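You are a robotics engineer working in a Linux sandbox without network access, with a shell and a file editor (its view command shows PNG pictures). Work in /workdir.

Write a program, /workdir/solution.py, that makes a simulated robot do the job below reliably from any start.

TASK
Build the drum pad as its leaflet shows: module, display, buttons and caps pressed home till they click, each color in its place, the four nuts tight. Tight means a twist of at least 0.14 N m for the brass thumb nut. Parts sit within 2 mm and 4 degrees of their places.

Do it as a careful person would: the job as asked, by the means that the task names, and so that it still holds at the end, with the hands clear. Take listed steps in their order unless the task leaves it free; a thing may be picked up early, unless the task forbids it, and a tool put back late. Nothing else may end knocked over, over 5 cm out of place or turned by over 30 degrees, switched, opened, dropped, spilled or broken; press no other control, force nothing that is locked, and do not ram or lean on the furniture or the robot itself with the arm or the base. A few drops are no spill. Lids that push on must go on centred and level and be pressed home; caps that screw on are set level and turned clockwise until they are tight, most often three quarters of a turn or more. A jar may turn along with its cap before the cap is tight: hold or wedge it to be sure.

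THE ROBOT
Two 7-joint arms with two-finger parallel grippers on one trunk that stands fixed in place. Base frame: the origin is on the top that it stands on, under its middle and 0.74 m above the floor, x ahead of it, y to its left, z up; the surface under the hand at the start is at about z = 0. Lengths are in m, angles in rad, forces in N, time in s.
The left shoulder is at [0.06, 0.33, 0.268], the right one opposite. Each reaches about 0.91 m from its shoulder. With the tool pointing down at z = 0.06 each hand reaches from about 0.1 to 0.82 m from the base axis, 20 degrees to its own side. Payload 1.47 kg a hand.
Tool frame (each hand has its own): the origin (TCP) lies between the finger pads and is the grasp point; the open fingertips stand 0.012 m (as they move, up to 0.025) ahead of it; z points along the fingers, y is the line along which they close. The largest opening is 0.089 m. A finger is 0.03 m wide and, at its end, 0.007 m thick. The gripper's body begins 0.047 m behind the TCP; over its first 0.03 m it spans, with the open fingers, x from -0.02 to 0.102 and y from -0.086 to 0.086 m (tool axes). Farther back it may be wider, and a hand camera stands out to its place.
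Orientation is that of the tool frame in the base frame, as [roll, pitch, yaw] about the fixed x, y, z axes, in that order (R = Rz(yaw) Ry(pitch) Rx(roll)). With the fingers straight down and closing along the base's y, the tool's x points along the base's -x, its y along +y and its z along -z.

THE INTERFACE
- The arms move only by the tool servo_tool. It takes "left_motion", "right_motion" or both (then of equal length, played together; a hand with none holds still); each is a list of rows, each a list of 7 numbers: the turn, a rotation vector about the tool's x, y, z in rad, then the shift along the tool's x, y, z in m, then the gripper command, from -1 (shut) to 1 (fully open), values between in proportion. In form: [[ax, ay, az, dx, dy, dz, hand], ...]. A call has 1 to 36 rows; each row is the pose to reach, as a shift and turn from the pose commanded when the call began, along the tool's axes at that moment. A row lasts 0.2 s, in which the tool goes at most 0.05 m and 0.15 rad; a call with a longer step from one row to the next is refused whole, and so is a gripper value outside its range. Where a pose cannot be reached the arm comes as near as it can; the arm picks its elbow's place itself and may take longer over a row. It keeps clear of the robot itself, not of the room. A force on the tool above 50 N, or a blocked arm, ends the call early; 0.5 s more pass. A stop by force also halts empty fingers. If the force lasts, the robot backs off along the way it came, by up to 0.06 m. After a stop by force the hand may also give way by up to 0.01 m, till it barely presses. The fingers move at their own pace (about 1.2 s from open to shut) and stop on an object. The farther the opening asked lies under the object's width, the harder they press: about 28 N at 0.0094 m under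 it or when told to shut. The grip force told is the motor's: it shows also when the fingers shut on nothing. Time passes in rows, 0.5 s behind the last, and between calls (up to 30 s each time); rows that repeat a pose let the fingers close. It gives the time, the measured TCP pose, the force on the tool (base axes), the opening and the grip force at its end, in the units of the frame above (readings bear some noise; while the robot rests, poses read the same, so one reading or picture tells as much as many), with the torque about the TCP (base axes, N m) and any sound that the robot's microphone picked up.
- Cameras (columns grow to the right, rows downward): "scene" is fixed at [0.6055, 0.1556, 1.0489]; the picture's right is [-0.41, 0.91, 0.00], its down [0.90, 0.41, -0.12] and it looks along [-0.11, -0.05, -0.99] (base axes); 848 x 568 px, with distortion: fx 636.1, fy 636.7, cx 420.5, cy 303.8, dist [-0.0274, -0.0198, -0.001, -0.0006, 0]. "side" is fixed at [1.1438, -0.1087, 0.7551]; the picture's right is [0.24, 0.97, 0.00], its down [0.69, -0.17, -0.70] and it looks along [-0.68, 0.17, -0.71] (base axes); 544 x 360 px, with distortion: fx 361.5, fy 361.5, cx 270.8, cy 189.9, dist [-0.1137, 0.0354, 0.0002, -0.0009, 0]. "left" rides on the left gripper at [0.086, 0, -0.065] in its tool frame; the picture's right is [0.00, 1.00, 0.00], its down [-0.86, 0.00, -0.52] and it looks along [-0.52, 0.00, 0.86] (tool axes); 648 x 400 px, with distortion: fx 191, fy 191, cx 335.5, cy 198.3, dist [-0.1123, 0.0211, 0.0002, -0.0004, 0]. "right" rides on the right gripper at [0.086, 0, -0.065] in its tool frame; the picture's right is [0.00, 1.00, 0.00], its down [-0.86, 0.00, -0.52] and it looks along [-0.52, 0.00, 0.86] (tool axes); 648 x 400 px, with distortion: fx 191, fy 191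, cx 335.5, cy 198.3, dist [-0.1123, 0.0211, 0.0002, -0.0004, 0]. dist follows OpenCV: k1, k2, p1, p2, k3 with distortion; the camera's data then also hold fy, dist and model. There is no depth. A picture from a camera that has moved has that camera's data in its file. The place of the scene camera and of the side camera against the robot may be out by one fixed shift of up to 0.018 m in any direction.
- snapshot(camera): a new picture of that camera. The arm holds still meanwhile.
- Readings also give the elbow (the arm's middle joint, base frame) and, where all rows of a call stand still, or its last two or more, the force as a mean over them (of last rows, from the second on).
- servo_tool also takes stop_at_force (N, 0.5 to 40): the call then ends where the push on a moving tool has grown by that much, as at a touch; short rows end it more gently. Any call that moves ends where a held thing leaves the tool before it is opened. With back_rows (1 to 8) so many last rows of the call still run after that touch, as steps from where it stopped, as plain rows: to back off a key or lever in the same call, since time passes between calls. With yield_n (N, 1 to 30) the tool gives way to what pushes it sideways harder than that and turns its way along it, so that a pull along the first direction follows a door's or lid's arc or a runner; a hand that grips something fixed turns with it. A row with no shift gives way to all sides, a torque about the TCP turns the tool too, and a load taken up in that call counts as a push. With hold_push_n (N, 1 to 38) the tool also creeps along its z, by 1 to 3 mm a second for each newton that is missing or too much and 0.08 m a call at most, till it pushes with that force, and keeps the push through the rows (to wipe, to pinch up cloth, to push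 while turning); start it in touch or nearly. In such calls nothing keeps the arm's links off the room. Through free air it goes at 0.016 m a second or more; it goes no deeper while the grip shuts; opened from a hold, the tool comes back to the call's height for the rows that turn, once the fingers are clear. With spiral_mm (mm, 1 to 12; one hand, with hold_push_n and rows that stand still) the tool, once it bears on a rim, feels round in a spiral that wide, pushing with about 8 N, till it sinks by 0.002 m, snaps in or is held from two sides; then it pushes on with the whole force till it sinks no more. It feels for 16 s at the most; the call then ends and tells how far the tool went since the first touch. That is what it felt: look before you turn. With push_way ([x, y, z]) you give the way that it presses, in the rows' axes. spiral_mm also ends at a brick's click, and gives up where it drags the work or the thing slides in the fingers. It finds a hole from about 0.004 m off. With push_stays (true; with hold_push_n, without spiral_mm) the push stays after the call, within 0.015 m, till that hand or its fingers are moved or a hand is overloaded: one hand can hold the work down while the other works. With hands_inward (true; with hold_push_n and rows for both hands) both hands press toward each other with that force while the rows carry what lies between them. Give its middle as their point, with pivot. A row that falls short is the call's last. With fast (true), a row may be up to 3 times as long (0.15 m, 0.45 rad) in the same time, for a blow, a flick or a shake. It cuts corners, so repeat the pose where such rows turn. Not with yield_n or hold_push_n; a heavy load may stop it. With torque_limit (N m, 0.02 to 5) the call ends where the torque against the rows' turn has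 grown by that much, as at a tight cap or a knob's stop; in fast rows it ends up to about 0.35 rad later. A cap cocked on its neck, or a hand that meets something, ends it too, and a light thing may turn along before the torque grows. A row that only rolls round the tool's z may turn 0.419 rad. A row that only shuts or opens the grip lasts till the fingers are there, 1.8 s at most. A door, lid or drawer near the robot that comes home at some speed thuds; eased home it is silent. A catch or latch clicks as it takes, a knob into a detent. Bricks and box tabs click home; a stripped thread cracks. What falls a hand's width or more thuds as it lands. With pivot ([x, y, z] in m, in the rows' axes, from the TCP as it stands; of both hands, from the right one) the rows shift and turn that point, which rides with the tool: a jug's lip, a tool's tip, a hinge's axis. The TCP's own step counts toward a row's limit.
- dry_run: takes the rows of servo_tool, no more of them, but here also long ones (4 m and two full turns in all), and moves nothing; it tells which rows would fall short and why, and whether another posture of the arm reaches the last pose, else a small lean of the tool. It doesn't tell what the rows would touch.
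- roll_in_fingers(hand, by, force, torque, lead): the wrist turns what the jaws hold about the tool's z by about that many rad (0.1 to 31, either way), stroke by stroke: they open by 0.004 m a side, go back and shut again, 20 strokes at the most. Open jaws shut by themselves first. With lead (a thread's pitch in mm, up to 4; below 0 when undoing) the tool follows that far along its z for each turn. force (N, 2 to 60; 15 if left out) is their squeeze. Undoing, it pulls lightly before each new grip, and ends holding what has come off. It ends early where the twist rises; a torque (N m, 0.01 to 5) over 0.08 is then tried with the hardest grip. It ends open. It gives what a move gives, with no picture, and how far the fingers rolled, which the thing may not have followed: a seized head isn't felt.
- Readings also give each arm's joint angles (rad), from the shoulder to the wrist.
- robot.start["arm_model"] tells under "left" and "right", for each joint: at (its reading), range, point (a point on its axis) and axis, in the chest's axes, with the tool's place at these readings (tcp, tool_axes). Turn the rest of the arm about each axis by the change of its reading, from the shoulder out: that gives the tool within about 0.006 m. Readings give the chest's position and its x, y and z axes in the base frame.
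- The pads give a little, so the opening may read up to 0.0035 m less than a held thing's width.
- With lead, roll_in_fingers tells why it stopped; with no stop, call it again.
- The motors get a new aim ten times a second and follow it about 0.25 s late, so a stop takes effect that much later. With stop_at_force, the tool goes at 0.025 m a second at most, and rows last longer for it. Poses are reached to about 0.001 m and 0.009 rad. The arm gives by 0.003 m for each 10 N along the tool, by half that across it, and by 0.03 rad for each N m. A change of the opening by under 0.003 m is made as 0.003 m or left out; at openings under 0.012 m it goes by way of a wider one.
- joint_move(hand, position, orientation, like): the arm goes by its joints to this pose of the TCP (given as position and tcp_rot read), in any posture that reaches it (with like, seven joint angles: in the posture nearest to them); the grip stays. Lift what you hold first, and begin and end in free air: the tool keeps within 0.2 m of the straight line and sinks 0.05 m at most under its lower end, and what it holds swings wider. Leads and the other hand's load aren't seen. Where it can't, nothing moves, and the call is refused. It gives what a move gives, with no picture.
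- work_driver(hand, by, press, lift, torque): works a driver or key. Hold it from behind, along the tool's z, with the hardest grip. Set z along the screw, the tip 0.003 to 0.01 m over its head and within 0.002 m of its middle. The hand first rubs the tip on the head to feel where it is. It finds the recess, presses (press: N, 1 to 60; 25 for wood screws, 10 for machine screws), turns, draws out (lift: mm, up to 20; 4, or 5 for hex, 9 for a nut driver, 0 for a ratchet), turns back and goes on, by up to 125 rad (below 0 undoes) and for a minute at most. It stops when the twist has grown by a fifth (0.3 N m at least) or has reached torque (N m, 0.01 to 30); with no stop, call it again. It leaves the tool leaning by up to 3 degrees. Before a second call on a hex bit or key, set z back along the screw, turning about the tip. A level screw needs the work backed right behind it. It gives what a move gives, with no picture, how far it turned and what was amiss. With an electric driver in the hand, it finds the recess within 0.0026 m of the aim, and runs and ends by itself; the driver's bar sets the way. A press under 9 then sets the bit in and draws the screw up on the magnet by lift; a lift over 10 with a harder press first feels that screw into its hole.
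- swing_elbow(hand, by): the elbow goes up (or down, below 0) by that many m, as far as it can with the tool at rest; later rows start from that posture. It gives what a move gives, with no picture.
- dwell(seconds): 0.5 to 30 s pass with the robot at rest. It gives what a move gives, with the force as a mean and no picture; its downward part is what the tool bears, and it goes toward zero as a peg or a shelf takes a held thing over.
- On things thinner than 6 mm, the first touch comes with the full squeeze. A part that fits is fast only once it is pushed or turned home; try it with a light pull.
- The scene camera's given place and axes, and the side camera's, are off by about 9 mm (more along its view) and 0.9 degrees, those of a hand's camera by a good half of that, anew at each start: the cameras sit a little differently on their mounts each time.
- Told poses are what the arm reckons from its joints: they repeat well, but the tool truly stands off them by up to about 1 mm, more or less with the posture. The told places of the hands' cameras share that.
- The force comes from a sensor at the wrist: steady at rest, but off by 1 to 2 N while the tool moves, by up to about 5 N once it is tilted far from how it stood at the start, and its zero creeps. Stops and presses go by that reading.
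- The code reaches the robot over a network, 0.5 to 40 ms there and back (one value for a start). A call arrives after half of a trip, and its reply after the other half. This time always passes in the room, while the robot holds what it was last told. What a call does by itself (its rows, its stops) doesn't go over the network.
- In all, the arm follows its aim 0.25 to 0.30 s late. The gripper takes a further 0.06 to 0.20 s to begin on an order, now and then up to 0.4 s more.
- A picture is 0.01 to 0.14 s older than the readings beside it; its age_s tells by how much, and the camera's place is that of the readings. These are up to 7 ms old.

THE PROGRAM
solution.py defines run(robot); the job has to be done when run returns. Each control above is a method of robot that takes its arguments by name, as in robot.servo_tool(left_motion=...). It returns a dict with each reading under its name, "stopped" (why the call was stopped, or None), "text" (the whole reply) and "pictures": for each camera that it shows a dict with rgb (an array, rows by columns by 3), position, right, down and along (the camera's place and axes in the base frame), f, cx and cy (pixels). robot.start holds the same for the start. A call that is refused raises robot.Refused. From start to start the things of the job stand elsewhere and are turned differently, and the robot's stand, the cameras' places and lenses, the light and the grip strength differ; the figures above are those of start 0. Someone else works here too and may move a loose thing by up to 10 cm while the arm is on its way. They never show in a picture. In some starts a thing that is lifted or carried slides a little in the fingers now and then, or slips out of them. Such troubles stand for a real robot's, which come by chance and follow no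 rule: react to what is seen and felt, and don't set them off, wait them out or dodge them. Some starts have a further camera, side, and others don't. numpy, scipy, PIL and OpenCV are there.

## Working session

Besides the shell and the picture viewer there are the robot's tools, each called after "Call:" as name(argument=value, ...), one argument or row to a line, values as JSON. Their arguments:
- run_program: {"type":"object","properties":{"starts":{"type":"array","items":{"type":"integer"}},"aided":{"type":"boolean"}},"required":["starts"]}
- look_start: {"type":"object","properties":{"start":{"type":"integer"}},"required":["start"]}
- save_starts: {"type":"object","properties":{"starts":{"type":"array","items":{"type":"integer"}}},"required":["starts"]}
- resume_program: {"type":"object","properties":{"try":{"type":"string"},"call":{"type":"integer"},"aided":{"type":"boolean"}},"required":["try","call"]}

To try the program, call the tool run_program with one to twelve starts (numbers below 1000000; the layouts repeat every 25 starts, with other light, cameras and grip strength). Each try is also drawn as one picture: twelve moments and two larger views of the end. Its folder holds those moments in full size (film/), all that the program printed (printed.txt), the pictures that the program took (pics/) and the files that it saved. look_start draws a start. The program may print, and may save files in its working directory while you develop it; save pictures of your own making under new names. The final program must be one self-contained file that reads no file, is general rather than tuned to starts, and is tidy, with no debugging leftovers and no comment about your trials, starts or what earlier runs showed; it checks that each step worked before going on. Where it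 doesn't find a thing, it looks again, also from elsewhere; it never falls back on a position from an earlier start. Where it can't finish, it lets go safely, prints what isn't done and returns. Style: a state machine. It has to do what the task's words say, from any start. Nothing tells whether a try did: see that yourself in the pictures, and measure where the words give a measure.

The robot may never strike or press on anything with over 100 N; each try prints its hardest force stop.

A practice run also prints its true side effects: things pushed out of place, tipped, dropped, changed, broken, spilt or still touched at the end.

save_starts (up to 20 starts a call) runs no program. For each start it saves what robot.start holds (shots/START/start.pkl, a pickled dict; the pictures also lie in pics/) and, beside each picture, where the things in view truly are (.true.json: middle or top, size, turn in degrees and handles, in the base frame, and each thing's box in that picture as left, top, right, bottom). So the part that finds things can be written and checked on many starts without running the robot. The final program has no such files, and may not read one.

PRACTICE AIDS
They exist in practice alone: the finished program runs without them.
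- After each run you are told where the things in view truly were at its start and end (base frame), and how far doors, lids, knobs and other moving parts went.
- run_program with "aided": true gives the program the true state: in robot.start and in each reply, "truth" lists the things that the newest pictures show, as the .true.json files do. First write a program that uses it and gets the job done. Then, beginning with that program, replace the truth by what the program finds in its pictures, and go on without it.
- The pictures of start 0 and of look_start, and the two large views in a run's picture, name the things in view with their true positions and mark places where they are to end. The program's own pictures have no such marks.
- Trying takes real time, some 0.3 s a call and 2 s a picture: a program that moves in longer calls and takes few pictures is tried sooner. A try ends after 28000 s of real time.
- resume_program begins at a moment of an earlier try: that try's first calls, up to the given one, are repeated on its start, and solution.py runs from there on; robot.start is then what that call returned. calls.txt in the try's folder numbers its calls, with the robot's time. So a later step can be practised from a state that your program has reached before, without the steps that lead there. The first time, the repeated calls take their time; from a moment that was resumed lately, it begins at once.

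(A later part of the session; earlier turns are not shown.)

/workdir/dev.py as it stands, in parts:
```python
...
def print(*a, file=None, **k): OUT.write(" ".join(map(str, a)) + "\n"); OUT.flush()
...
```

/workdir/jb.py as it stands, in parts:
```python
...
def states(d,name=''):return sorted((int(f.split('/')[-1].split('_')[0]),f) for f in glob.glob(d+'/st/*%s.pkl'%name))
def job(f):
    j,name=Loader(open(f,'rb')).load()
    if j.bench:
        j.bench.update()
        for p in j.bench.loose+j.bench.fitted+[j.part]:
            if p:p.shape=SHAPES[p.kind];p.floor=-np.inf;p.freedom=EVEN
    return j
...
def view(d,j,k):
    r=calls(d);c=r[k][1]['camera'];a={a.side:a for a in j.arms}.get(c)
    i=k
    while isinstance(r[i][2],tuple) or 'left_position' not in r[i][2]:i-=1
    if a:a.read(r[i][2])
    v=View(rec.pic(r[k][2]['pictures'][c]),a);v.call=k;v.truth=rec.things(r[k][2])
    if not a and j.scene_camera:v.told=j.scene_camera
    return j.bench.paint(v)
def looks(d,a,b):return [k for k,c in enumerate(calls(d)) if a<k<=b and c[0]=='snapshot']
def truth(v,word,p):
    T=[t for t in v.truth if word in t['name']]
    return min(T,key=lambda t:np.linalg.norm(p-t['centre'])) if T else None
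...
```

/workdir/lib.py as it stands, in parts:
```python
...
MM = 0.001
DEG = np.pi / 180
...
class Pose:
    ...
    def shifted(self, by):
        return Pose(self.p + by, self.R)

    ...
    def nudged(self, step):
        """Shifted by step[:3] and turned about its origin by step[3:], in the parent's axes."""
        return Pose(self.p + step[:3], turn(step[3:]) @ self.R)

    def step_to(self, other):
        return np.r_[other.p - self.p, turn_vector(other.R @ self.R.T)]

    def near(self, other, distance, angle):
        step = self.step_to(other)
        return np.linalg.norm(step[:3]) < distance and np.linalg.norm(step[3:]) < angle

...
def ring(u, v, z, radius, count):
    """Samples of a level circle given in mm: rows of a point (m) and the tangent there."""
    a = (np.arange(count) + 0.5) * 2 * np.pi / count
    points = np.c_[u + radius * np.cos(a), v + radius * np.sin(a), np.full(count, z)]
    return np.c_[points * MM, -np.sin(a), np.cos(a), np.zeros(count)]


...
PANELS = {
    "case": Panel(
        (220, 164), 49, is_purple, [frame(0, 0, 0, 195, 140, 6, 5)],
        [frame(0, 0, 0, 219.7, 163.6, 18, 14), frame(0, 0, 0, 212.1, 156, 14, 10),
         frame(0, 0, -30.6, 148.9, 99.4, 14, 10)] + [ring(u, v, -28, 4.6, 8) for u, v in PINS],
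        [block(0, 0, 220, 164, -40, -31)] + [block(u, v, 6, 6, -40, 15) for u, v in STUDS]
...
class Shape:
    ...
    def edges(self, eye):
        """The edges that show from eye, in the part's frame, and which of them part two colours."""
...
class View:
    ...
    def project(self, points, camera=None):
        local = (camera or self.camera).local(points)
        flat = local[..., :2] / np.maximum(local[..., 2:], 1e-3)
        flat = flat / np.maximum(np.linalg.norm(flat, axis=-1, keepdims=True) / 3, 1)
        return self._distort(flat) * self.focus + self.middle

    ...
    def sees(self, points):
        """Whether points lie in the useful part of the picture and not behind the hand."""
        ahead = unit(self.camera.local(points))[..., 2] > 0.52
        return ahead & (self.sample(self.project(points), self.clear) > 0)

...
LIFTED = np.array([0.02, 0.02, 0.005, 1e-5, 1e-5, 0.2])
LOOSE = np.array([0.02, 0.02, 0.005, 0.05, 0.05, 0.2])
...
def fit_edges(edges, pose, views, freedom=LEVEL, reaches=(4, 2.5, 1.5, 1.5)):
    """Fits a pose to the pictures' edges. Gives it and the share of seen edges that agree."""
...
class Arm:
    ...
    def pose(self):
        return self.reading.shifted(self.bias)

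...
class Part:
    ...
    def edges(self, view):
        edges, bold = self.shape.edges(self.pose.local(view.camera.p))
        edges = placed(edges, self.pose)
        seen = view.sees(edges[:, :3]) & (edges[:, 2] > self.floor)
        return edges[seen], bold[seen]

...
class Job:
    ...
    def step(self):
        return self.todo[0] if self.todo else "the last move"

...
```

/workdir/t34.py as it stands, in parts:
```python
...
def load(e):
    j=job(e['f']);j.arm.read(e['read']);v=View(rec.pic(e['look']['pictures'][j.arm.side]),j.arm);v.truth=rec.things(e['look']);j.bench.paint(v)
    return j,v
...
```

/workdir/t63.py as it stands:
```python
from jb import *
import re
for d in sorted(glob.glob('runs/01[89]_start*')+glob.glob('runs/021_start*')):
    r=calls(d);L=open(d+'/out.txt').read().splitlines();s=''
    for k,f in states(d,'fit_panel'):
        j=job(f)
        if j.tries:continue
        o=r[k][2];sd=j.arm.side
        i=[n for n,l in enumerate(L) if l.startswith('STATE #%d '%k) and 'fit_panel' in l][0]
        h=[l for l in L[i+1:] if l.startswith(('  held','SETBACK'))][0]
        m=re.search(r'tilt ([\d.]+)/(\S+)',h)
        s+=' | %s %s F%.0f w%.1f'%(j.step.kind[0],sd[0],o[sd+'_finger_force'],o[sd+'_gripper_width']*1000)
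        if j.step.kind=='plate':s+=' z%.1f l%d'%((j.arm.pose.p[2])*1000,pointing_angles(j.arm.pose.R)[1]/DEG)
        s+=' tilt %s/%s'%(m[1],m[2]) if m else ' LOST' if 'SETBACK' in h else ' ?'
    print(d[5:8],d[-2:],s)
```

```bash
cd /workdir && cat > t64.py <<'E'
from jb import *
# all first fit_panel looks: compare fitting strategies
import re
def data():
    out=[]
    for d in sorted(glob.glob('runs/01[89]_start*')+glob.glob('runs/021_start*')):
        for k,f in states(d,'fit_panel'):
            j=job(f)
            if j.tries:continue
            L=looks(d,k,k+14)
            if not L:continue
            v=view(d,j,L[0])
            if v.arm is None or v.arm is not j.arm or j.arm.opening<j.width-0.005:continue
            t=truth(v,j.step.kind,j.arm.pose.p)
            v.tints=v.shade=v.fields=None
            out.append((d,j.step.kind,v,j.arm.pose*j.held,t,j.seat))
    return out
if __name__=='__main__':
    D=data()
    import copy
    for x in D:
        v=x[2];a=type('A',(),{})
        import types
        v.arm=types.SimpleNamespace(mount=v.arm.mount,bias=v.arm.bias)
    pickle.dump(D,open('panels.pkl','wb'));print(len(D))
E
OMP_NUM_THREADS=1 python3 t64.py; ls -la panels.pkl
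```

```text
60
-rw-r--r-- 1 agent agent 202419831 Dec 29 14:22 panels.pkl
```

```bash
cd /workdir && cat > t65.py <<'E'
from jb import *
D=pickle.load(open('panels.pkl','rb'))
for d,kind,v,p0,t,seat in D:
    E=PANELS[kind].edges
    a,s=fit_edges(E,p0,[v],LOOSE,(8,5,3,2,1.5,1.2))
    b,sb=fit_edges(E,p0,[v],LIFTED,(8,5,3,2));b,sb=fit_edges(E,b,[v],LOOSE,(3,2,1.5,1.2))
    c,sc=fit_edges(E,p0,[v],LOOSE,(4,3,2,1.5,1.2))
    print(d[5:8],d[-2:],kind,t and t['tilt'],' | '.join('%.2f t%.1f %s'%(q,x.tilt/DEG,((x.p-p0.p)/MM).round(1)) for x,q in((a,s),(b,sb),(c,sc))))
d,kind,v,p0,t,seat=[x for x in D if x[0].endswith('81') and x[1]=='board'][0]
im=cv2.resize(v.rgb.clip(0,255).astype(np.uint8),None,fx=2,fy=2,interpolation=cv2.INTER_CUBIC)
a,s=fit_edges(PANELS[kind].edges,p0,[v],LOOSE,(8,5,3,2,1.5,1.2))
for pose,col in((p0,(255,0,255)),(a,(255,255,0))):
    P=pose(PANELS[kind].edges[:,:3]);P=P[v.sees(P)]
    for p in v.project(P):cv2.circle(im,tuple(np.round((p*2+0.5)*16).astype(int)),20,col,-1,cv2.LINE_AA,4)
cv2.imwrite('v/a.png',im[...,::-1])
E
OMP_NUM_THREADS=1 python3 t65.py
```

```text
018 50 board 0 0.97 t0.4 [-2.3 -2.   0.5] | 0.97 t0.4 [-2.3 -2.   0.5] | 0.86 t0.1 [-2.2 -1.8 -0. ]
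018 50 plate 1 0.93 t0.6 [0.2 0.2 0.6] | 0.93 t0.6 [0.2 0.2 0.6] | 0.93 t0.6 [0.2 0.2 0.6]
018 51 board 0 0.96 t0.3 [-3.1 -0.4  0.7] | 0.96 t0.3 [-3.1 -0.4  0.7] | 0.91 t0.2 [-3.  -0.4  0.5]
018 51 plate 1 0.92 t0.9 [ 0.  -0.1  0.7] | 0.91 t0.9 [ 0.  -0.1  0.7] | 0.91 t0.9 [ 0.  -0.1  0.7]
018 52 board 1 0.92 t0.8 [-2.  -2.5  0.9] | 0.91 t0.8 [-2.  -2.5  0.9] | 0.92 t0.8 [-2.  -2.5  0.9]
018 52 plate 1 0.88 t0.8 [0.5 0.2 0.6] | 0.88 t0.8 [0.5 0.2 0.6] | 0.88 t0.8 [0.5 0.2 0.6]
018 53 board 0 0.96 t0.2 [-2.9  0.1  0.5] | 0.96 t0.2 [-2.9  0.1  0.5] | 0.96 t0.2 [-2.9  0.1  0.5]
018 53 plate 0 0.89 t0.3 [ 0.4 -0.3  0.4] | 0.90 t0.3 [ 0.4 -0.2  0.4] | 0.90 t0.3 [ 0.4 -0.3  0.4]
018 54 board 1 0.97 t0.8 [-3.1  0.4  1.1] | 0.96 t0.9 [-3.1  0.4  1.1] | 0.98 t0.8 [-3.1  0.4  1.1]
018 54 plate 0 0.93 t0.6 [ 0.2 -0.3  0.5] | 0.93 t0.6 [ 0.2 -0.3  0.5] | 0.93 t0.6 [ 0.2 -0.3  0.5]
018 55 board 0 0.98 t0.1 [-3.1 -0.2  0.7] | 0.98 t0.1 [-3.1 -0.2  0.7] | 0.88 t0.2 [-3.  -0.1  0.3]
018 55 plate 0 0.84 t0.2 [-0.1 -0.1  0.5] | 0.84 t0.2 [-0.1 -0.1  0.5] | 0.85 t0.2 [-0.1 -0.1  0.5]
018 56 board 0 0.90 t0.4 [-2.9  0.2  0.6] | 0.90 t0.4 [-2.9  0.2  0.6] | 0.87 t0.5 [-2.7  0.1 -0.1]
018 56 plate 1 0.91 t0.8 [ 0.2 -0.2  0.4] | 0.91 t0.8 [ 0.2 -0.2  0.4] | 0.91 t0.8 [ 0.2 -0.2  0.4]
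018 57 board 0 0.93 t0.1 [-3.3  0.1  0.6] | 0.94 t0.1 [-3.3  0.1  0.6] | 0.93 t0.1 [-3.3  0.1  0.6]
018 57 plate 0 0.88 t0.2 [ 0.5 -0.2  0.4] | 0.88 t0.2 [ 0.5 -0.2  0.4] | 0.88 t0.2 [ 0.5 -0.2  0.4]
018 58 board 1 0.97 t1.0 [-3.1 -0.2  0.9] | 0.97 t1.0 [-3.1 -0.2  0.9] | 0.97 t1.0 [-3.1 -0.2  0.9]
018 58 plate 0 0.90 t0.1 [ 0.4 -0.1  0.5] | 0.90 t0.1 [ 0.4 -0.1  0.5] | 0.90 t0.1 [ 0.4 -0.1  0.5]
018 59 board 0 0.96 t0.3 [-2.3 -2.3  0.7] | 0.97 t0.3 [-2.3 -2.3  0.7] | 0.77 t0.1 [-2.2 -2.1  0.2]
018 59 plate 0 0.93 t0.2 [0.8 0.4 1.5] | 0.93 t0.2 [0.8 0.4 1.5] | 0.92 t0.2 [0.8 0.4 1.5]
019 60 board 1 0.95 t1.0 [-3.2 -0.4  0.8] | 0.94 t1.0 [-3.2 -0.4  0.8] | 0.89 t0.5 [-3.  -0.3  0.4]
019 60 plate 1 0.88 t1.0 [ 0.4 -0.3  0.4] | 0.89 t1.0 [ 0.4 -0.3  0.4] | 0.89 t1.0 [ 0.4 -0.3  0.4]
019 61 board 1 0.94 t1.5 [-2.9  0.7  0.7] | 0.94 t1.5 [-2.9  0.7  0.7] | 0.86 t0.8 [-2.7  0.6 -0.2]
019 61 plate 1 0.91 t0.8 [ 0.3 -0.1  0.5] | 0.91 t0.8 [ 0.3 -0.1  0.5] | 0.91 t0.8 [ 0.3 -0.1  0.5]
019 62 board 1 0.97 t0.9 [-2.1 -2.2  0.5] | 0.97 t0.9 [-2.1 -2.2  0.5] | 0.97 t0.9 [-2.1 -2.2  0.5]
019 62 plate 3 0.90 t3.2 [ 0.4  0.2 -1. ] | 0.34 t0.7 [-0.2  0.4 -1.3] | 0.90 t3.2 [ 0.4  0.2 -1. ]
019 63 board 1 0.99 t0.9 [-3.2 -0.2  0.9] | 0.99 t0.9 [-3.2 -0.2  0.9] | 0.70 t0.4 [-2.6  0.   0. ]
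019 63 plate 0 0.91 t0.7 [ 0.5 -0.2  0.5] | 0.92 t0.7 [ 0.5 -0.2  0.5] | 0.92 t0.7 [ 0.5 -0.2  0.5]
019 64 board 1 0.96 t0.7 [-3.1 -0.3  0.5] | 0.96 t0.7 [-3.1 -0.3  0.5] | 0.86 t0.3 [-2.9 -0.2  0.1]
019 64 plate 0 0.90 t0.2 [ 0.3 -0.2  0.7] | 0.91 t0.2 [ 0.3 -0.2  0.7] | 0.91 t0.2 [ 0.3 -0.2  0.7]
019 65 board 1 0.97 t1.1 [-3.1 -0.8  0.8] | 0.97 t1.1 [-3.1 -0.8  0.8] | 0.97 t1.0 [-3.1 -0.7  0.7]
019 65 plate 0 0.89 t0.1 [ 0.3 -0.   0.7] | 0.89 t0.1 [ 0.3 -0.   0.7] | 0.89 t0.1 [ 0.3 -0.   0.7]
019 66 board 1 0.96 t0.5 [-3.2 -0.   0.5] | 0.96 t0.5 [-3.2 -0.   0.5] | 0.94 t0.5 [-3.2 -0.   0.5]
019 66 plate 0 0.92 t0.4 [-0.3  0.  -0.1] | 0.92 t0.4 [-0.3  0.  -0.1] | 0.92 t0.4 [-0.3  0.  -0.1]
019 67 board 1 0.93 t0.6 [-3.1  0.3  0.6] | 0.94 t0.6 [-3.   0.3  0.6] | 0.88 t0.7 [-3.   0.3  0.6]
019 67 plate 2 0.87 t2.5 [ 0.1 -0.2 -0.4] | 0.87 t2.5 [ 0.1 -0.2 -0.4] | 0.87 t2.5 [ 0.1 -0.2 -0.4]
019 68 board 0 0.93 t0.6 [-3.  -0.4  0.6] | 0.92 t0.6 [-3.  -0.4  0.6] | 0.91 t0.4 [-3.  -0.4  0.4]
019 68 plate 0 0.93 t0.5 [ 0.2 -0.3  0.5] | 0.93 t0.5 [ 0.2 -0.3  0.5] | 0.93 t0.5 [ 0.2 -0.3  0.5]
019 69 board 0 0.99 t0.6 [-3.2 -0.3  0.6] | 0.99 t0.6 [-3.2 -0.3  0.6] | 0.99 t0.6 [-3.2 -0.3  0.6]
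019 69 plate 0 0.91 t0.3 [-0.1 -0.1  0.3] | 0.91 t0.3 [-0.1 -0.1  0.3] | 0.91 t0.3 [-0.1 -0.1  0.4]
021 70 board 1 0.94 t0.8 [-3.   0.   0.5] | 0.94 t0.8 [-3.   0.   0.5] | 0.94 t0.8 [-3.   0.   0.5]
021 70 plate 0 0.91 t0.2 [ 0.3 -0.1  0.5] | 0.91 t0.2 [ 0.3 -0.1  0.5] | 0.91 t0.2 [ 0.4 -0.1  0.5]
021 71 board 0 0.90 t0.5 [-3.  -0.   0.5] | 0.91 t0.5 [-3.  -0.   0.5] | 0.80 t0.4 [-2.7  0.  -0.3]
021 71 plate 0 0.90 t0.6 [ 0.4 -0.1  0. ] | 0.90 t0.6 [ 0.4 -0.1  0. ] | 0.90 t0.6 [ 0.4 -0.1  0. ]
021 72 board 0 0.92 t0.4 [-3.2 -0.3  0.7] | 0.94 t0.3 [-3.2 -0.3  0.7] | 0.94 t0.2 [-3.1 -0.3  0.5]
021 72 plate 0 0.90 t0.8 [-0.1 -0.2  0.5] | 0.89 t0.8 [-0.1 -0.3  0.5] | 0.89 t0.8 [-0.1 -0.2  0.5]
021 73 board 1 0.97 t0.8 [-3.1 -0.2  0.7] | 0.97 t0.8 [-3.1 -0.2  0.7] | 0.97 t0.7 [-3.1 -0.2  0.7]
021 73 plate 0 0.90 t0.5 [ 0.3 -0.2  0.4] | 0.90 t0.5 [ 0.3 -0.2  0.4] | 0.90 t0.5 [ 0.3 -0.2  0.4]
021 74 board 0 0.92 t0.4 [-3.3 -0.3  0.7] | 0.92 t0.4 [-3.3 -0.3  0.7] | 0.65 t0.3 [-2.4 -0.3  0.3]
021 74 plate 1 0.93 t0.6 [ 0.5 -0.1  0.7] | 0.93 t0.6 [ 0.5 -0.1  0.7] | 0.93 t0.6 [ 0.5 -0.1  0.7]
021 77 board 0 0.94 t0.6 [-2.  -2.3  0.3] | 0.94 t0.6 [-2.  -2.3  0.3] | 0.94 t0.6 [-2.  -2.3  0.2]
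021 77 plate 4 0.89 t3.6 [ 0.4  0.1 -1.9] | 0.47 t0.6 [ 0.   0.5 -1.7] | 0.47 t1.8 [ 0.  -0.2 -0.6]
021 80 board 1 0.96 t0.8 [-3.   0.3  0.6] | 0.96 t0.8 [-3.   0.3  0.6] | 0.93 t0.8 [-3.   0.4  0.5]
021 80 plate 0 0.91 t0.4 [-0.1 -0.5  0.4] | 0.91 t0.4 [-0.1 -0.5  0.4] | 0.91 t0.4 [-0.1 -0.5  0.4]
021 81 board 1 0.52 t4.8 [ 0.6 -0.3 -1.2] | 0.43 t0.5 [-2.1 -0.4 -2. ] | 0.36 t0.7 [-0.9 -0.4  0.4]
021 81 plate 0 0.91 t0.5 [ 0.  -0.1  0.4] | 0.91 t0.5 [ 0.  -0.1  0.4] | 0.91 t0.5 [ 0.  -0.1  0.4]
021 84 board 0 0.93 t0.1 [-2.5 -2.1  0.7] | 0.93 t0.1 [-2.5 -2.1  0.7] | 0.87 t0.5 [-2.4 -2.   0.2]
021 84 plate 0 0.92 t0.1 [0.9 0.2 0.5] | 0.92 t0.1 [0.9 0.2 0.5] | 0.92 t0.1 [0.9 0.2 0.5]
021 92 board 0 0.93 t0.6 [-3.  -0.1  0.5] | 0.94 t0.6 [-3.  -0.1  0.5] | 0.93 t0.6 [-3.  -0.1  0.4]
021 92 plate 0 0.94 t0.5 [-0.1 -0.1  0.3] | 0.96 t0.5 [-0.1 -0.1  0.3] | 0.94 t0.5 [-0.1 -0.1  0.3]
```

View /workdir/v/a.png

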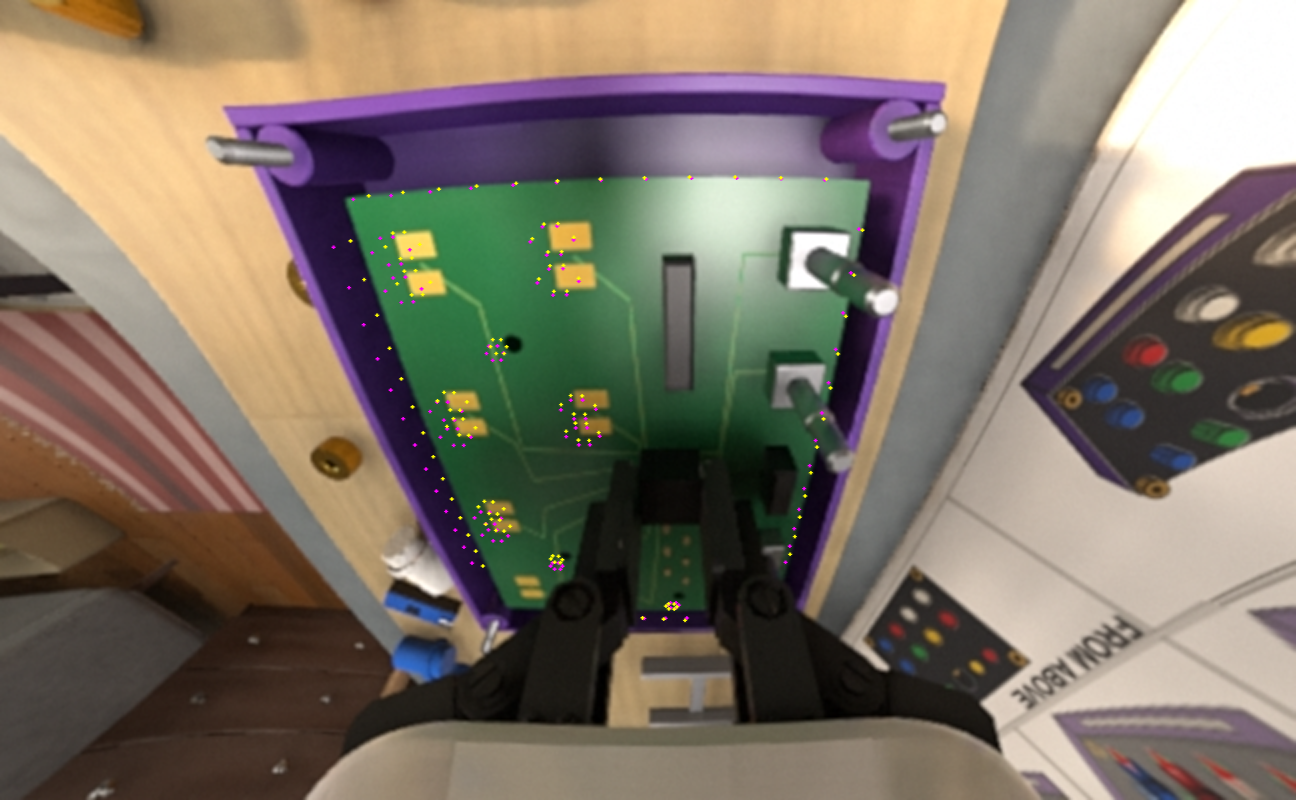

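```bash
cd /workdir && cp -r src src_c9 && grep -h -A4 "STATE.*fit_panel the board" runs/02[1]_start*/out.txt runs/019_start*/out.txt | grep "  held" | cut -c1-40 | head -24
cat > t66.py <<'E'
from jb import *
import time
D=pickle.load(open('panels.pkl','rb'))
rng=np.random.default_rng(0)
def multi(E,p0,v):
    fits=[]
    for shift in np.r_[[np.zeros(3)],ring(0,0,0,3,6)[:,:3]]:
        fits.append(fit_edges(E,p0.shifted(shift),[v],LOOSE,(8,5,3,2,1.5,1.2)))
        if fits[-1][1]>0.8:break
    return max(fits,key=lambda f:f[1]),len(fits)
bad=[0,0,0];n=0
for d,kind,v,p0,t,seat in D:
    E=PANELS[kind].edges
    (ref,s),_=multi(E,p0,v)
    if s<0.8:print(d,kind,s)
    for k in range(4):
        p=ref.nudged(np.r_[rng.normal(size=3)*[2.5,2.5,1]*MM,rng.normal(size=3)*[1,1,0.7]*DEG])
        a,sa=fit_edges(E,p,[v],LOOSE,(8,5,3,2,1.5,1.2));(b,sb),m=multi(E,p,v);n+=1
        bad[0]+=not a.near(ref,0.7*MM,0.012);bad[1]+=not b.near(ref,0.7*MM,0.012)
        if not b.near(ref,0.7*MM,0.012):print(d,kind,'%.2f %.2f'%(s,sb),m,(ref.step_to(b)*[1e3,1e3,1e3,57,57,57]).round(1))
print(n,bad)
E
OMP_NUM_THREADS=1 python3 t66.py
```

```text
  held [ -0.13 -15.99  28.2 ] [ 0.2   0.
  held [  0.31 -15.96  27.65] [-0.05  0.
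  held [  0.99 -15.79  28.02] [0.26 0.53
  held [ -0.32 -15.88  28.17] [0.04 0.46
  held [ -0.02 -15.74  27.31] [ 0.11 -0.
  held [  0.42 -15.92  28.4 ] [-0.05  0.
  held [ -0.7  -16.02  28.58] [-0.11  0.
  held [  0.71 -19.59  31.11] [-0.48 -3.
  held [  0.17 -15.77  28.53] [-0.08  0.
  held [ -0.41 -15.96  28.71] [-0.03 -0.
  held [  0.57 -15.82  28.14] [ 0.17  0.
  held [ 0.77 16.11 28.31] [-0.08  0.82 
  held [ -0.23 -15.95  28.35] [-0.02  0.
  held [  0.92 -15.86  27.96] [0.03 0.14
  held [  0.6  -15.88  28.19] [-0.07  0.
  held [  0.01 -15.77  28.46] [ 0.07  0.
  held [ 0.67 15.94 27.63] [ 0.    0.28 
  held [  0.41 -15.97  27.94] [-0.03  0.
  held [  0.54 -15.82  27.81] [0.16 0.17
runs/018_start55 board 0.98 0.67 7 [ 0.1 10.1  0.1  0.  -0.  -0.1]
runs/018_start55 plate 0.84 0.51 7 [ 1.8  0.4  0.3 -0.   0.3 -0.5]
runs/019_start60 plate 0.88 0.51 7 [ 1.9  1.8  0.2 -0.5  0.4  0.5]
runs/019_start69 plate 0.91 0.51 7 [-3.7  0.7 -0.6  0.1 -0.4 -0.8]
runs/021_start70 board 0.94 0.53 7 [ 0.2  6.6  0.1  0.2  0.2 -0.1]
runs/021_start80 plate 0.91 0.43 7 [ 3.5  1.2 -0.2 -0.3  1.2 -0.1]
runs/021_start81 plate 0.91 0.57 7 [ 1.6 -0.6  0.3  0.2  0.3 -0. ]
runs/021_start84 board 0.93 0.57 7 [-2.6  2.5 -0.1  0.1 -0.1  0. ]
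runs/021_start84 plate 0.92 0.48 7 [-0.9  0.7 -1.1 -0.5  0.9  1. ]
240 [65, 9, 0]
```

```bash
cd /workdir && grep -n "STATE\|SETBACK" runs/021_start77/out.txt | grep -n plate | head -20; grep -n "STATE\|SETBACK" runs/021_start71/out.txt runs/019_start69/out.txt | grep plate
```

```text
15:222:STATE #171 244.3 take_panel the plate wall 582
16:236:STATE #182 257.6 fit_panel the plate wall 601
17:238:SETBACK the plate it left the fingers
18:240:STATE #183 258.8 recover the plate wall 604
19:244:STATE #186 262.5 search the plate wall 608
20:247:STATE #187 262.5 take_panel the plate wall 612
21:261:STATE #198 278.6 fit_panel the plate wall 633
22:263:SETBACK the plate it left the fingers
23:265:STATE #199 279.7 recover the plate wall 635
24:269:STATE #202 284.2 search the plate wall 640
25:272:STATE #203 284.2 take_panel the plate wall 643
26:287:STATE #215 302.9 fit_panel the plate wall 668
runs/021_start71/out.txt:186:STATE #132 204.8 take_panel the plate wall 481
runs/021_start71/out.txt:199:STATE #142 219.8 fit_panel the plate wall 501
runs/021_start71/out.txt:201:SETBACK the plate it left the fingers
runs/021_start71/out.txt:203:STATE #143 223.2 recover the plate wall 509
runs/021_start71/out.txt:207:STATE #146 227.1 search the plate wall 513
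runs/021_start71/out.txt:210:STATE #147 227.1 take_panel the plate wall 516
runs/021_start71/out.txt:220:STATE #154 238.3 fit_panel the plate wall 532
runs/019_start69/out.txt:142:STATE #96 154.7 take_panel the plate wall 407
runs/019_start69/out.txt:153:STATE #104 166.6 fit_panel the plate wall 424
runs/019_start69/out.txt:155:SETBACK the plate it left the fingers
runs/019_start69/out.txt:157:STATE #105 167.9 recover the plate wall 428
runs/019_start69/out.txt:161:STATE #108 171.4 search the plate wall 431
runs/019_start69/out.txt:164:STATE #109 171.4 take_panel the plate wall 435
runs/019_start69/out.txt:174:STATE #116 183.4 fit_panel the plate wall 450
```

```bash
cd /workdir && ./lg 21 77 176 218; echo; ./lg 21 71 138 144; echo; ./lg 19 69 100 106; python3 t63.py
```

```text
 #176 250.9 r n1 [ 624.1 -309. 101.8] w31.9 F [-0.4, 0.0, 0.5] Tz 0.0 q3 -0.246 
 #177 251.7 r joint n0 [ 623.9 -309.6 101.7] w31.9 F [-0.1, 0.4, 0.0] Tz 0.01 q3 -0.288 
 #178 252.9 r n3 [ 623.9 -309.3 99.6] w31.9 F [-0.2, 0.2, 0.4] Tz 0.01 q3 -0.288 
 #179 look right
 fit_edges n212 share 0.84 [ 0.1 -0.04 0.42 0. 0. -0.09]
 #180 253.9 r n2 [ 623.9 -309.3 99.7] w31.9 F [-0.3, 0.2, 0.4] Tz 0.01 q3 -0.288 
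 #181 256.5 r n10 [ 624.2 -310.1 49.6] w31.9 F [0.0, 0.1, 0.3] Tz 0.01 q3 -0.271 {saf: 6} 
 #182 257.6 r n1 [ 624.3 -310. 49.9] w23.5 F [0.3, 0.5, 1.0] Tz 0.0 q3 -0.271 
STATE #182 257.6 fit_panel the plate wall 601
 #183 258.8 r n3 [ 624.8 -309.8 102.9] w0.0 F [-0.2, 0.4, 0.3] Tz 0.02 q3 -0.276 {row 3: the held thing left the tool; the commanded pose is now the measured }
SETBACK the plate it left the fingers
Setback with the plate: it left the fingers.
STATE #183 258.8 recover the plate wall 604
 #184 259.7 r n2 [ 624.8 -309.8 102.6] w0.0 F [-0.1, 0.3, 0.1] Tz 0.01 q3 -0.276 
 #185 260.5 r n1 [ 624.3 -309.9 118.3] w0.0 F [0.0, 0.3, 0.1] Tz 0.0 q3 -0.278 
 #186 262.5 r n7 [ 304.1 -444.5 358.1] w88.7 F [0.3, 0.4, 0.1] Tz -0.01 q3 -0.295 
STATE #186 262.5 search the plate wall 608
 #187 look scene
 fit_edges n212 share 0.99 [-0.04 -0.7 -1.89 0.06 0.13 -1.23]
STATE #187 262.5 take_panel the plate wall 612
 #188 266.7 r n9 [426.3 -84.3 100.9] w31.9 F [-0.3, 0.3, 0.2] Tz 0.01 q3 0.035 
 #189 look right
 fit_edges n290 share 0.80 [ 0.36 0.31 -0.01 0.37 -0.17 0.06]
 #190 269.2 r n5 [ 586.4 -240.9 101.5] w31.9 F [0.0, 0.1, 0.3] Tz 0.0 q3 -0.145 
 #191 270.9 r joint n0 [ 587.5 -243.3 102.6] w31.9 F [-0.1, 0.6, 0.4] Tz 0.01 q3 -0.227 
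 #192 271.6 r n1 [ 623.9 -309. 101.4] w31.9 F [0.6, 0.1, 1.0] Tz -0.01 q3 -0.248 
 #193 272.5 r joint n0 [ 625.1 -309.6 101.9] w31.9 F [-0.1, 0.4, 0.3] Tz 0.01 q3 -0.291 
 #194 273.7 r n3 [ 624.8 -309.4 100.6] w31.9 F [-0.1, 0.6, 0.3] Tz 0.01 q3 -0.29 
 #195 look right
 fit_edges n212 share 0.82 [-0.46 -0.68 -0.7 0.14 -0.15 -0.08]
 #196 274.7 r n2 [ 623.7 -310.7 100.5] w31.9 F [-0.1, 0.4, 0.1] Tz 0.01 q3 -0.29 
 #197 277.5 r n11 [ 623.7 -310.6 49.6] w31.9 F [-0.2, 0.4, 0.4] Tz 0.02 q3 -0.274 {saf: 6} 
 #198 278.6 r n1 [ 623.8 -310.3 49.9] w23.5 F [0.0, 0.5, 0.6] Tz 0.01 q3 -0.274 
STATE #198 278.6 fit_panel the plate wall 633
 #199 279.7 r n3 [ 623.7 -310. 103.1] w0.0 F [-0.1, 0.4, 0.3] Tz 0.0 q3 -0.279 {row 3: the held thing left the tool; the commanded pose is now the measured }
SETBACK the plate it left the fingers
Setback with the plate: it left the fingers.
STATE #199 279.7 recover the plate wall 635
 #200 280.7 r n2 [ 623.8 -309.9 103.1] w0.0 F [-0.1, 0.5, 0.1] Tz 0.01 q3 -0.278 
 #201 281.4 r n1 [ 624. -310.1 118.3] w0.0 F [0.0, 0.3, 0.3] Tz 0.0 q3 -0.279 
 #202 284.2 r n7 [ 305.7 -444.4 359.5] w88.7 F [-0.1, 0.3, 0.0] Tz -0.01 q3 -0.297 
STATE #202 284.2 search the plate wall 640
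 #203 look scene
 fit_edges n212 share 0.98 [ 0.92 -1.17 -1.82 0.06 0.02 -1.14]
STATE #203 284.2 take_panel the plate wall 643
 #204 288.5 r n9 [427.5 -83.5 101.5] w31.6 F [-0.1, 0.4, 0.2] Tz 0.01 q3 0.031 
 #205 look right
 fit_edges n290 share 0.81 [-0.13 -0.03 0.12 0.31 -0.15 -0.01]
 #206 291.0 r n5 [ 587.5 -241.8 101.8] w31.6 F [0.0, 0.3, 0.2] Tz 0.0 q3 -0.136 
 #207 292.7 r joint n0 [ 588.5 -243.1 101.7] w31.6 F [0.0, 0.3, 0.1] Tz 0.0 q3 -0.213 
 #208 294.3 r n1 [ 626.1 -309. 101.8] w31.6 F [-0.1, 0.3, 0.2] Tz 0.0 q3 -0.234 
 #209 295.1 r joint n0 [ 626.2 -309.3 101.9] w31.6 F [0.0, 0.1, 0.4] Tz -0.01 q3 -0.302 
 #210 296.7 r n1 [ 626. -309.6 101.8] w31.6 F [0.0, 0.4, 0.3] Tz 0.0 q3 -0.302 
 #211 297.7 r n2 [ 626. -310.2 100.6] w31.6 F [-0.1, 0.4, 0.4] Tz 0.01 q3 -0.3 
 #212 look right
 fit_edges n212 share 0.85 [-0.57 -1.14 -0.9 0.04 -0.14 -0.1 ]
 #213 298.8 r n2 [ 624.9 -310.9 100.8] w31.6 F [0.0, 0.2, 0.2] Tz 0.0 q3 -0.302 
 #214 301.5 r n11 [ 625. -310.8 49.6] w31.6 F [-0.2, 0.7, 0.4] Tz 0.02 q3 -0.283 {saf: 6} 
 #215 302.9 r n1 [ 625.5 -310.5 49.6] w23.5 F [-0.2, 1.1, 1.0] Tz -0.02 q3 -0.283 
STATE #215 302.9 fit_panel the plate wall 668
 #216 304.1 r n3 [ 625. -311. 102.6] w23.5 F [-0.2, 0.1, -1.1] Tz 0.0 q3 -0.29 
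 #217 307.5 r n14 [426.9 -83.2 101.9] w23.5 F [0.1, 0.1, -1.0] Tz 0.0 q3 -0.105 
 #218 look right
 fit_edges n212 share 0.89 [ 0.38 0.08 -1.86 2.36 -2.31 -0.15]
 held [-0.73 0.22 26.54] [-2.06 2.15 0.14] ERR [-0.59 -0.86 2.71] tilt 3.6/4 yaw -0.22
 board ERR [ -0.96 -0.15 -20. ] tilt 0.0/0 yaw 0.08

 #138 214.8 r n9 [ 422.4 -359.7 99.7] w32.3 F [0.1, -0.2, -0.1] Tz -0.01 q3 -0.145 
 #139 look right
 fit_edges n212 share 0.93 [ 0.03 -0.09 0.38 0. -0. 0.05]
 #140 215.9 r n2 [ 422.3 -359.9 99.7] w32.3 F [0.2, -0.1, -0.2] Tz -0.01 q3 -0.145 
 #141 218.5 r n10 [ 422. -359.9 49.6] w32.3 F [0.2, 0.1, -0.1] Tz 0.0 q3 -0.14 {saf: 6} 
 #142 219.8 r n1 [ 422. -360. 49.5] w23.7 F [0.2, -0.4, 0.1] Tz 0.0 q3 -0.14 
STATE #142 219.8 fit_panel the plate wall 501
 #143 223.2 r n17 [442.2 -60. 108.5] w0.0 F [0.2, -0.7, 0.0] Tz -0.03 q3 0.145 {row 15: the held thing left the tool; the commanded pose is now the measured}
SETBACK the plate it left the fingers
Setback with the plate: it left the fingers.
STATE #143 223.2 recover the plate wall 509
 #144 224.2 r n2 [442.1 -60. 108.4] w0.0 F [0.1, -0.2, 0.0] Tz -0.01 q3 0.145 

 #100 look right
 fit_edges n212 share 0.91 [-0.17 0.07 0.48 -0. 0. -0.17]
 #101 162.1 r n2 [ 472.4 -310.7 98.9] w31.5 F [-0.5, 0.1, 0.5] Tz 0.02 
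 #102 162.9 r n1 [ 471.5 -310.9 97.6] w31.5 F [-0.1, -0.1, 0.7] Tz 0.01 
 #103 165.4 r n10 [ 471.4 -310.9 50.8] w31.5 F [0.0, -0.1, 0.3] Tz 0.01 {saf: 6} 
 #104 166.6 r n1 [ 471.6 -310.8 50.9] w23.4 F [0.1, 0.5, 0.7] Tz 0.01 
STATE #104 166.6 fit_panel the plate wall 424
 #105 167.9 r n17 [ 478.3 -291.7 102.9] w0.0 F [-0.1, -0.1, 0.4] Tz 0.0 {row 4: the held thing left the tool; the commanded pose is now the measured }
SETBACK the plate it left the fingers
Setback with the plate: it left the fingers.
STATE #105 167.9 recover the plate wall 428
 #106 168.8 r n2 [ 478.2 -291.7 102.8] w0.0 F [-0.1, -0.3, 0.6] Tz 0.0 
018 50  | b r F28 w20.1 tilt 0.4/0 | p r F28 w23.8 z50.8 l-15 tilt 0.6/1
018 51  | b l F28 w19.9 tilt 0.3/0 | p r F28 w23.8 z51.3 l-15 tilt 0.9/1
018 52  | b l F28 w20.0 tilt 0.8/1 | p r F28 w23.5 z50.9 l-16 tilt 0.8/1
018 53  | b r F28 w20.0 tilt 0.2/0 | p r F28 w23.7 z51.3 l-15 tilt 0.3/0
018 54  | b l F28 w20.1 tilt 0.8/1 | p r F28 w23.6 z50.9 l-16 tilt 0.6/0
018 55  | b l F28 w19.9 tilt 0.1/0 | p r F28 w23.5 z50.9 l-15 tilt 0.2/0
018 56  | b r F28 w20.0 tilt 0.4/0 | p r F28 w23.5 z51.3 l-16 tilt 0.8/1
018 57  | b l F28 w20.0 tilt 0.1/0 | p r F28 w23.5 z51.1 l-15 tilt 0.2/0
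018 58  | b l F28 w19.8 tilt 1.0/1 | p r F28 w23.7 z50.9 l-15 tilt 0.1/0
018 59  | b r F28 w19.9 tilt 0.3/0 | p r F28 w23.5 z51.3 l-15 tilt 0.2/0
019 60  | b l F28 w20.0 tilt 1.0/1 | p r F28 w23.7 z50.8 l-16 tilt 1.0/1
019 61  | b r F28 w20.1 tilt 1.5/1 | p r F28 w23.8 z50.4 l-15 tilt 0.8/1
019 62  | b l F28 w20.0 tilt 0.9/1 | p r F28 w23.5 z51.2 l-16 tilt 3.2/3
019 63  | b l F28 w19.9 tilt 0.9/1 | p r F28 w23.8 z50.4 l-15 tilt 0.7/0
019 64  | b l F28 w20.1 tilt 0.7/1 | p r F28 w23.7 z51.5 l-16 tilt 0.2/0
019 65  | b l F27 w20.0 tilt 1.1/1 | p r F29 w23.7 z51.2 l-15 tilt 0.1/0
019 66  | b l F28 w19.9 tilt 0.5/1 | p r F28 w23.6 z51.7 l-15 tilt 0.4/0
019 67  | b r F27 w20.0 tilt 0.6/1 | p r F28 w23.7 z51.1 l-15 tilt 2.5/2
019 68  | b l F28 w20.0 tilt 0.6/0 | p r F28 w23.7 z50.5 l-16 tilt 0.5/0
019 69  | b l F28 w19.9 tilt 0.6/0 | p r F28 w23.4 z51.8 l-15 LOST | p r F28 w23.4 z51.3 l-15 tilt 0.3/0
021 70  | b l F28 w19.9 tilt 0.8/1 | p r F28 w23.5 z51.1 l-16 tilt 0.2/0
021 71  | b l F28 w20.0 tilt 0.5/0 | p r F28 w23.7 z50.6 l-16 LOST | p r F28 w23.7 z94.1 l-17 tilt 0.6/0
021 72  | b l F28 w20.1 tilt 0.4/0 | p r F28 w23.7 z50.8 l-16 tilt 0.8/0
021 73  | b l F28 w20.0 tilt 0.8/1 | p r F28 w23.5 z51.3 l-16 tilt 0.5/0
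021 74  | b l F27 w20.1 tilt 0.4/0 | p r F27 w23.8 z50.9 l-15 tilt 0.6/1
021 77  | b l F28 w20.0 tilt 0.6/0 | p r F28 w23.5 z51.1 l-15 LOST | p r F28 w23.5 z51.1 l-15 LOST | p r F28 w23.5 z50.8 l-15 tilt 3.6/4
021 80  | b l F28 w20.1 tilt 0.8/1 | p r F28 w23.8 z50.7 l-15 tilt 0.4/0
021 81  | b l F28 w20.0 tilt 4.8/1 | p r F28 w23.7 z51.0 l-15 tilt 0.5/0
021 84  | b r F28 w20.0 tilt 0.1/0 | p r F28 w23.6 z50.9 l-15 tilt 0.1/0
021 92  | b l F28 w19.9 tilt 0.6/0 | p r F28 w23.5 z51.1 l-16 tilt 0.5/0
```

```bash
cd /workdir && cat e2.py | head -30; for s in 021_start77 019_start62 019_start67 019_start69 021_start71 021_start70; do echo $s; grep -h "in_fingers\|SETBACK" runs/$s/out.txt | sed 's/  in_fingers //; s/  */ /g' | tr '\n' ' ' | cut -c1-900; echo; done; sed -n 165,185p runs/021_start77/calls.txt | cut -c1-120
```

```text
def run(robot):
    robot = Recorder(robot); a = Arm(robot, 'right')
    def post(P, q3):
        q = a.postures(Poses.of(P))[0]
        for x in np.linspace(0, q3, 8):
            q[0, 2] = x
            for _ in range(3): q, e = a.approach(q, P.p, P.R, [0, 1, 3, 4, 5, 6])
        return q[0]
    def jm(P, q3=0):
        q = post(P, q3); t = robot.clock; q0 = a.joints
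        try: o = a.read(robot.joint_move(hand='right', position=P.p.tolist(), orientation=Rotation.from_matrix(P.R).as_euler('xyz').tolist(), like=q.tolist()))
        except robot.Refused: return
        a.aim = a.pose
        log('JM dt %.2f maxdq %.2f' % (robot.clock - t, np.abs(q - q0).max()), 'off like', (a.joints - q).round(3), 'err', (a.pose.step_to(P) * 1000).round(1), o['text'].splitlines()[-1][:150])
    A = Pose((0.5, -0.3, 0.25), pointing(0)); B = Pose((0.55, 0.1, 0.25), pointing(1.5, 69 * DEG))
    jm(A); jm(A, -0.3); jm(A, 0.5); jm(A, 0); jm(A.raised(0.02)); jm(B); jm(B, -0.3)
    a.move(a.aim.raised(-0.05)); log(a.joints)
    jm(Pose((0.6, -0.45, 0.2), pointing(-2.8))); jm(Pose((0.6, -0.45, 0.2), pointing(2.2))); jm(Pose((0.6, -0.45, 0.12), pointing(2.2)))
    jm(Pose((0.45, 0.0, 0.12), pointing(0.5))); jm(Pose((0.45, 0.0, 0.12), pointing(0.5)), -0.4)
    a.roll_to(2.8); log(a.joints); a.roll_to(-2.8); log(a.joints); a.roll_to(2.8); log(a.joints)
    jm(a.home)
    a.read(robot.swing_elbow(hand='right', by=-0.02)); log(a.joints)
    a.read(robot.swing_elbow(hand='right', by=-0.02)); log(a.joints)
021_start77
[0.9 0.9] [-0.1 1.1] SETBACK the plate it left the fingers SETBACK the plate it left the fingers [-0.2 0. ] [-1.3 -0. ] [-1. 0.] [-0.6 0. ] [-0.1 0. ] [-0.7 -0. ] [-1. 0.] [-0.6 -0. ] [-1. 0.] [-1. -0.] [-0.6 -0. ] [-0.3 0. ] [-0.1 0. ] [-0.1 0. ] [-0.3 0. ] [0.5 0. ] 

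019_start62
SETBACK the blue module at (-54, 19) the fingers didn't close on it as they should [-0.1 -0.2] [-0.3 0.4] [-0.5 -0. ] [-0.4 -0. ] [-0.6 -0. ] [-0.5 0. ] [-1.5 -0. ] [-0.6 0. ] [-0.4 0. ] [-0.4 0. ] [-1.6 -0. ] [-1.1 0. ] [-0.7 0. ] [-0.8 0. ] [-0. -0.] [-0.4 -0. ] [0. 0.] [-0.5 0. ] 

019_start67
[-0.4 -1.1] [-0.3 -4.4] [-0.1 -3.6] SETBACK the brass nut at (-100, -72) it left the fingers SETBACK the brass nut at (-100, -72) it left the fingers SETBACK the brass nut at (-100, -72) the fingers didn't close on it as they should [-0.7 -0. ] [-0.3 0. ] [ 0.4 -0. ] [-0.6 0. ] [-1.3 -0. ] [-0.1 -0. ] [-1. 0.] SETBACK the blue button at (72, -8) it left the fingers [-0.2 0. ] [-0.9 0. ] [-0.7 -0. ] [1.2 0. ] [-0.3 0. ] [0.2 0. ] SETBACK the yellow cap at (-38, 52) the right arm was stopped on its way [-0.1 -0. ] SETBACK the green cap at (38, 52) the fingers met something on their way down [ 0.1 -0. ] [-4. 0.] SETBACK the blue cap at (72, 52) it doesn't sit in the fingers as it should [ 0.6 -0. ] 

019_start69
[ 0.5 -0.1] [-0.4 -0.7] SETBACK the plate it left the fingers [-0.6 -0. ] [-0.6 -0. ] [0.2 0. ] [-0.4 -0. ] [-0.3 -0. ] [-0.4 0. ] [-0.4 0. ] [-0.5 0. ] [ 0.1 -0. ] [-0.2 0. ] [-0.5 0. ] SETBACK the blue button at (72, -50) it left the fingers [-0.1 0. ] [0.2 0. ] [0.2 0. ] [0. 0.] [-0.1 -0. ] 

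021_start71
[ 0.1 -0.4] [-0.1 -0.2] SETBACK the plate it left the fingers [-0. -0.] [-1.2 -0. ] [-0. 0.] [-0.1 0. ] [-0.7 -0. ] [-0.8 0. ] [-1.2 -0. ] [-0.7 0. ] [-1.1 0. ] SETBACK the white button at (-24, -50) it left the fingers [-0.8 -0. ] [-1.1 -0. ] [-0.6 0. ] [-0. -0.] [-0. -0.] [-0.1 0. ] [-0.2 -0. ] 

021_start70
[0.8 0.4] [-0.9 -0.3] [-0.4 -0. ] [-0.2 -0. ] [0.9 0. ] [-0.4 -0. ] [-0.8 0. ] [-0.8 -0. ] [-1.1 -0. ] [-0.3 0. ] [-1. -0.] [-1. -0.] [-0.1 0. ] [-0.6 -0. ] [0.4 0. ] [ 0.2 -0. ] [-0.1 0. ] [ 0.3 -0. ] 

165 239.6 s servo_tool
166 240.3 s servo_tool
167 241.1 s servo_tool
168 241.8 s servo_tool
169 242.6 s servo_tool
170 243.4 s servo_tool
171 244.3 s servo_tool
172 245.8 s servo_tool
173 245.8 s snapshot
174 248.3 s servo_tool
175 250.1 s joint_move
176 250.9 s servo_tool
177 251.7 s joint_move
178 252.9 s servo_tool
179 252.9 s snapshot
180 253.9 s servo_tool
181 256.5 s servo_tool
182 257.6 s servo_tool
183 258.8 s servo_tool
184 259.7 s servo_tool
185 260.5 s servo_tool
```

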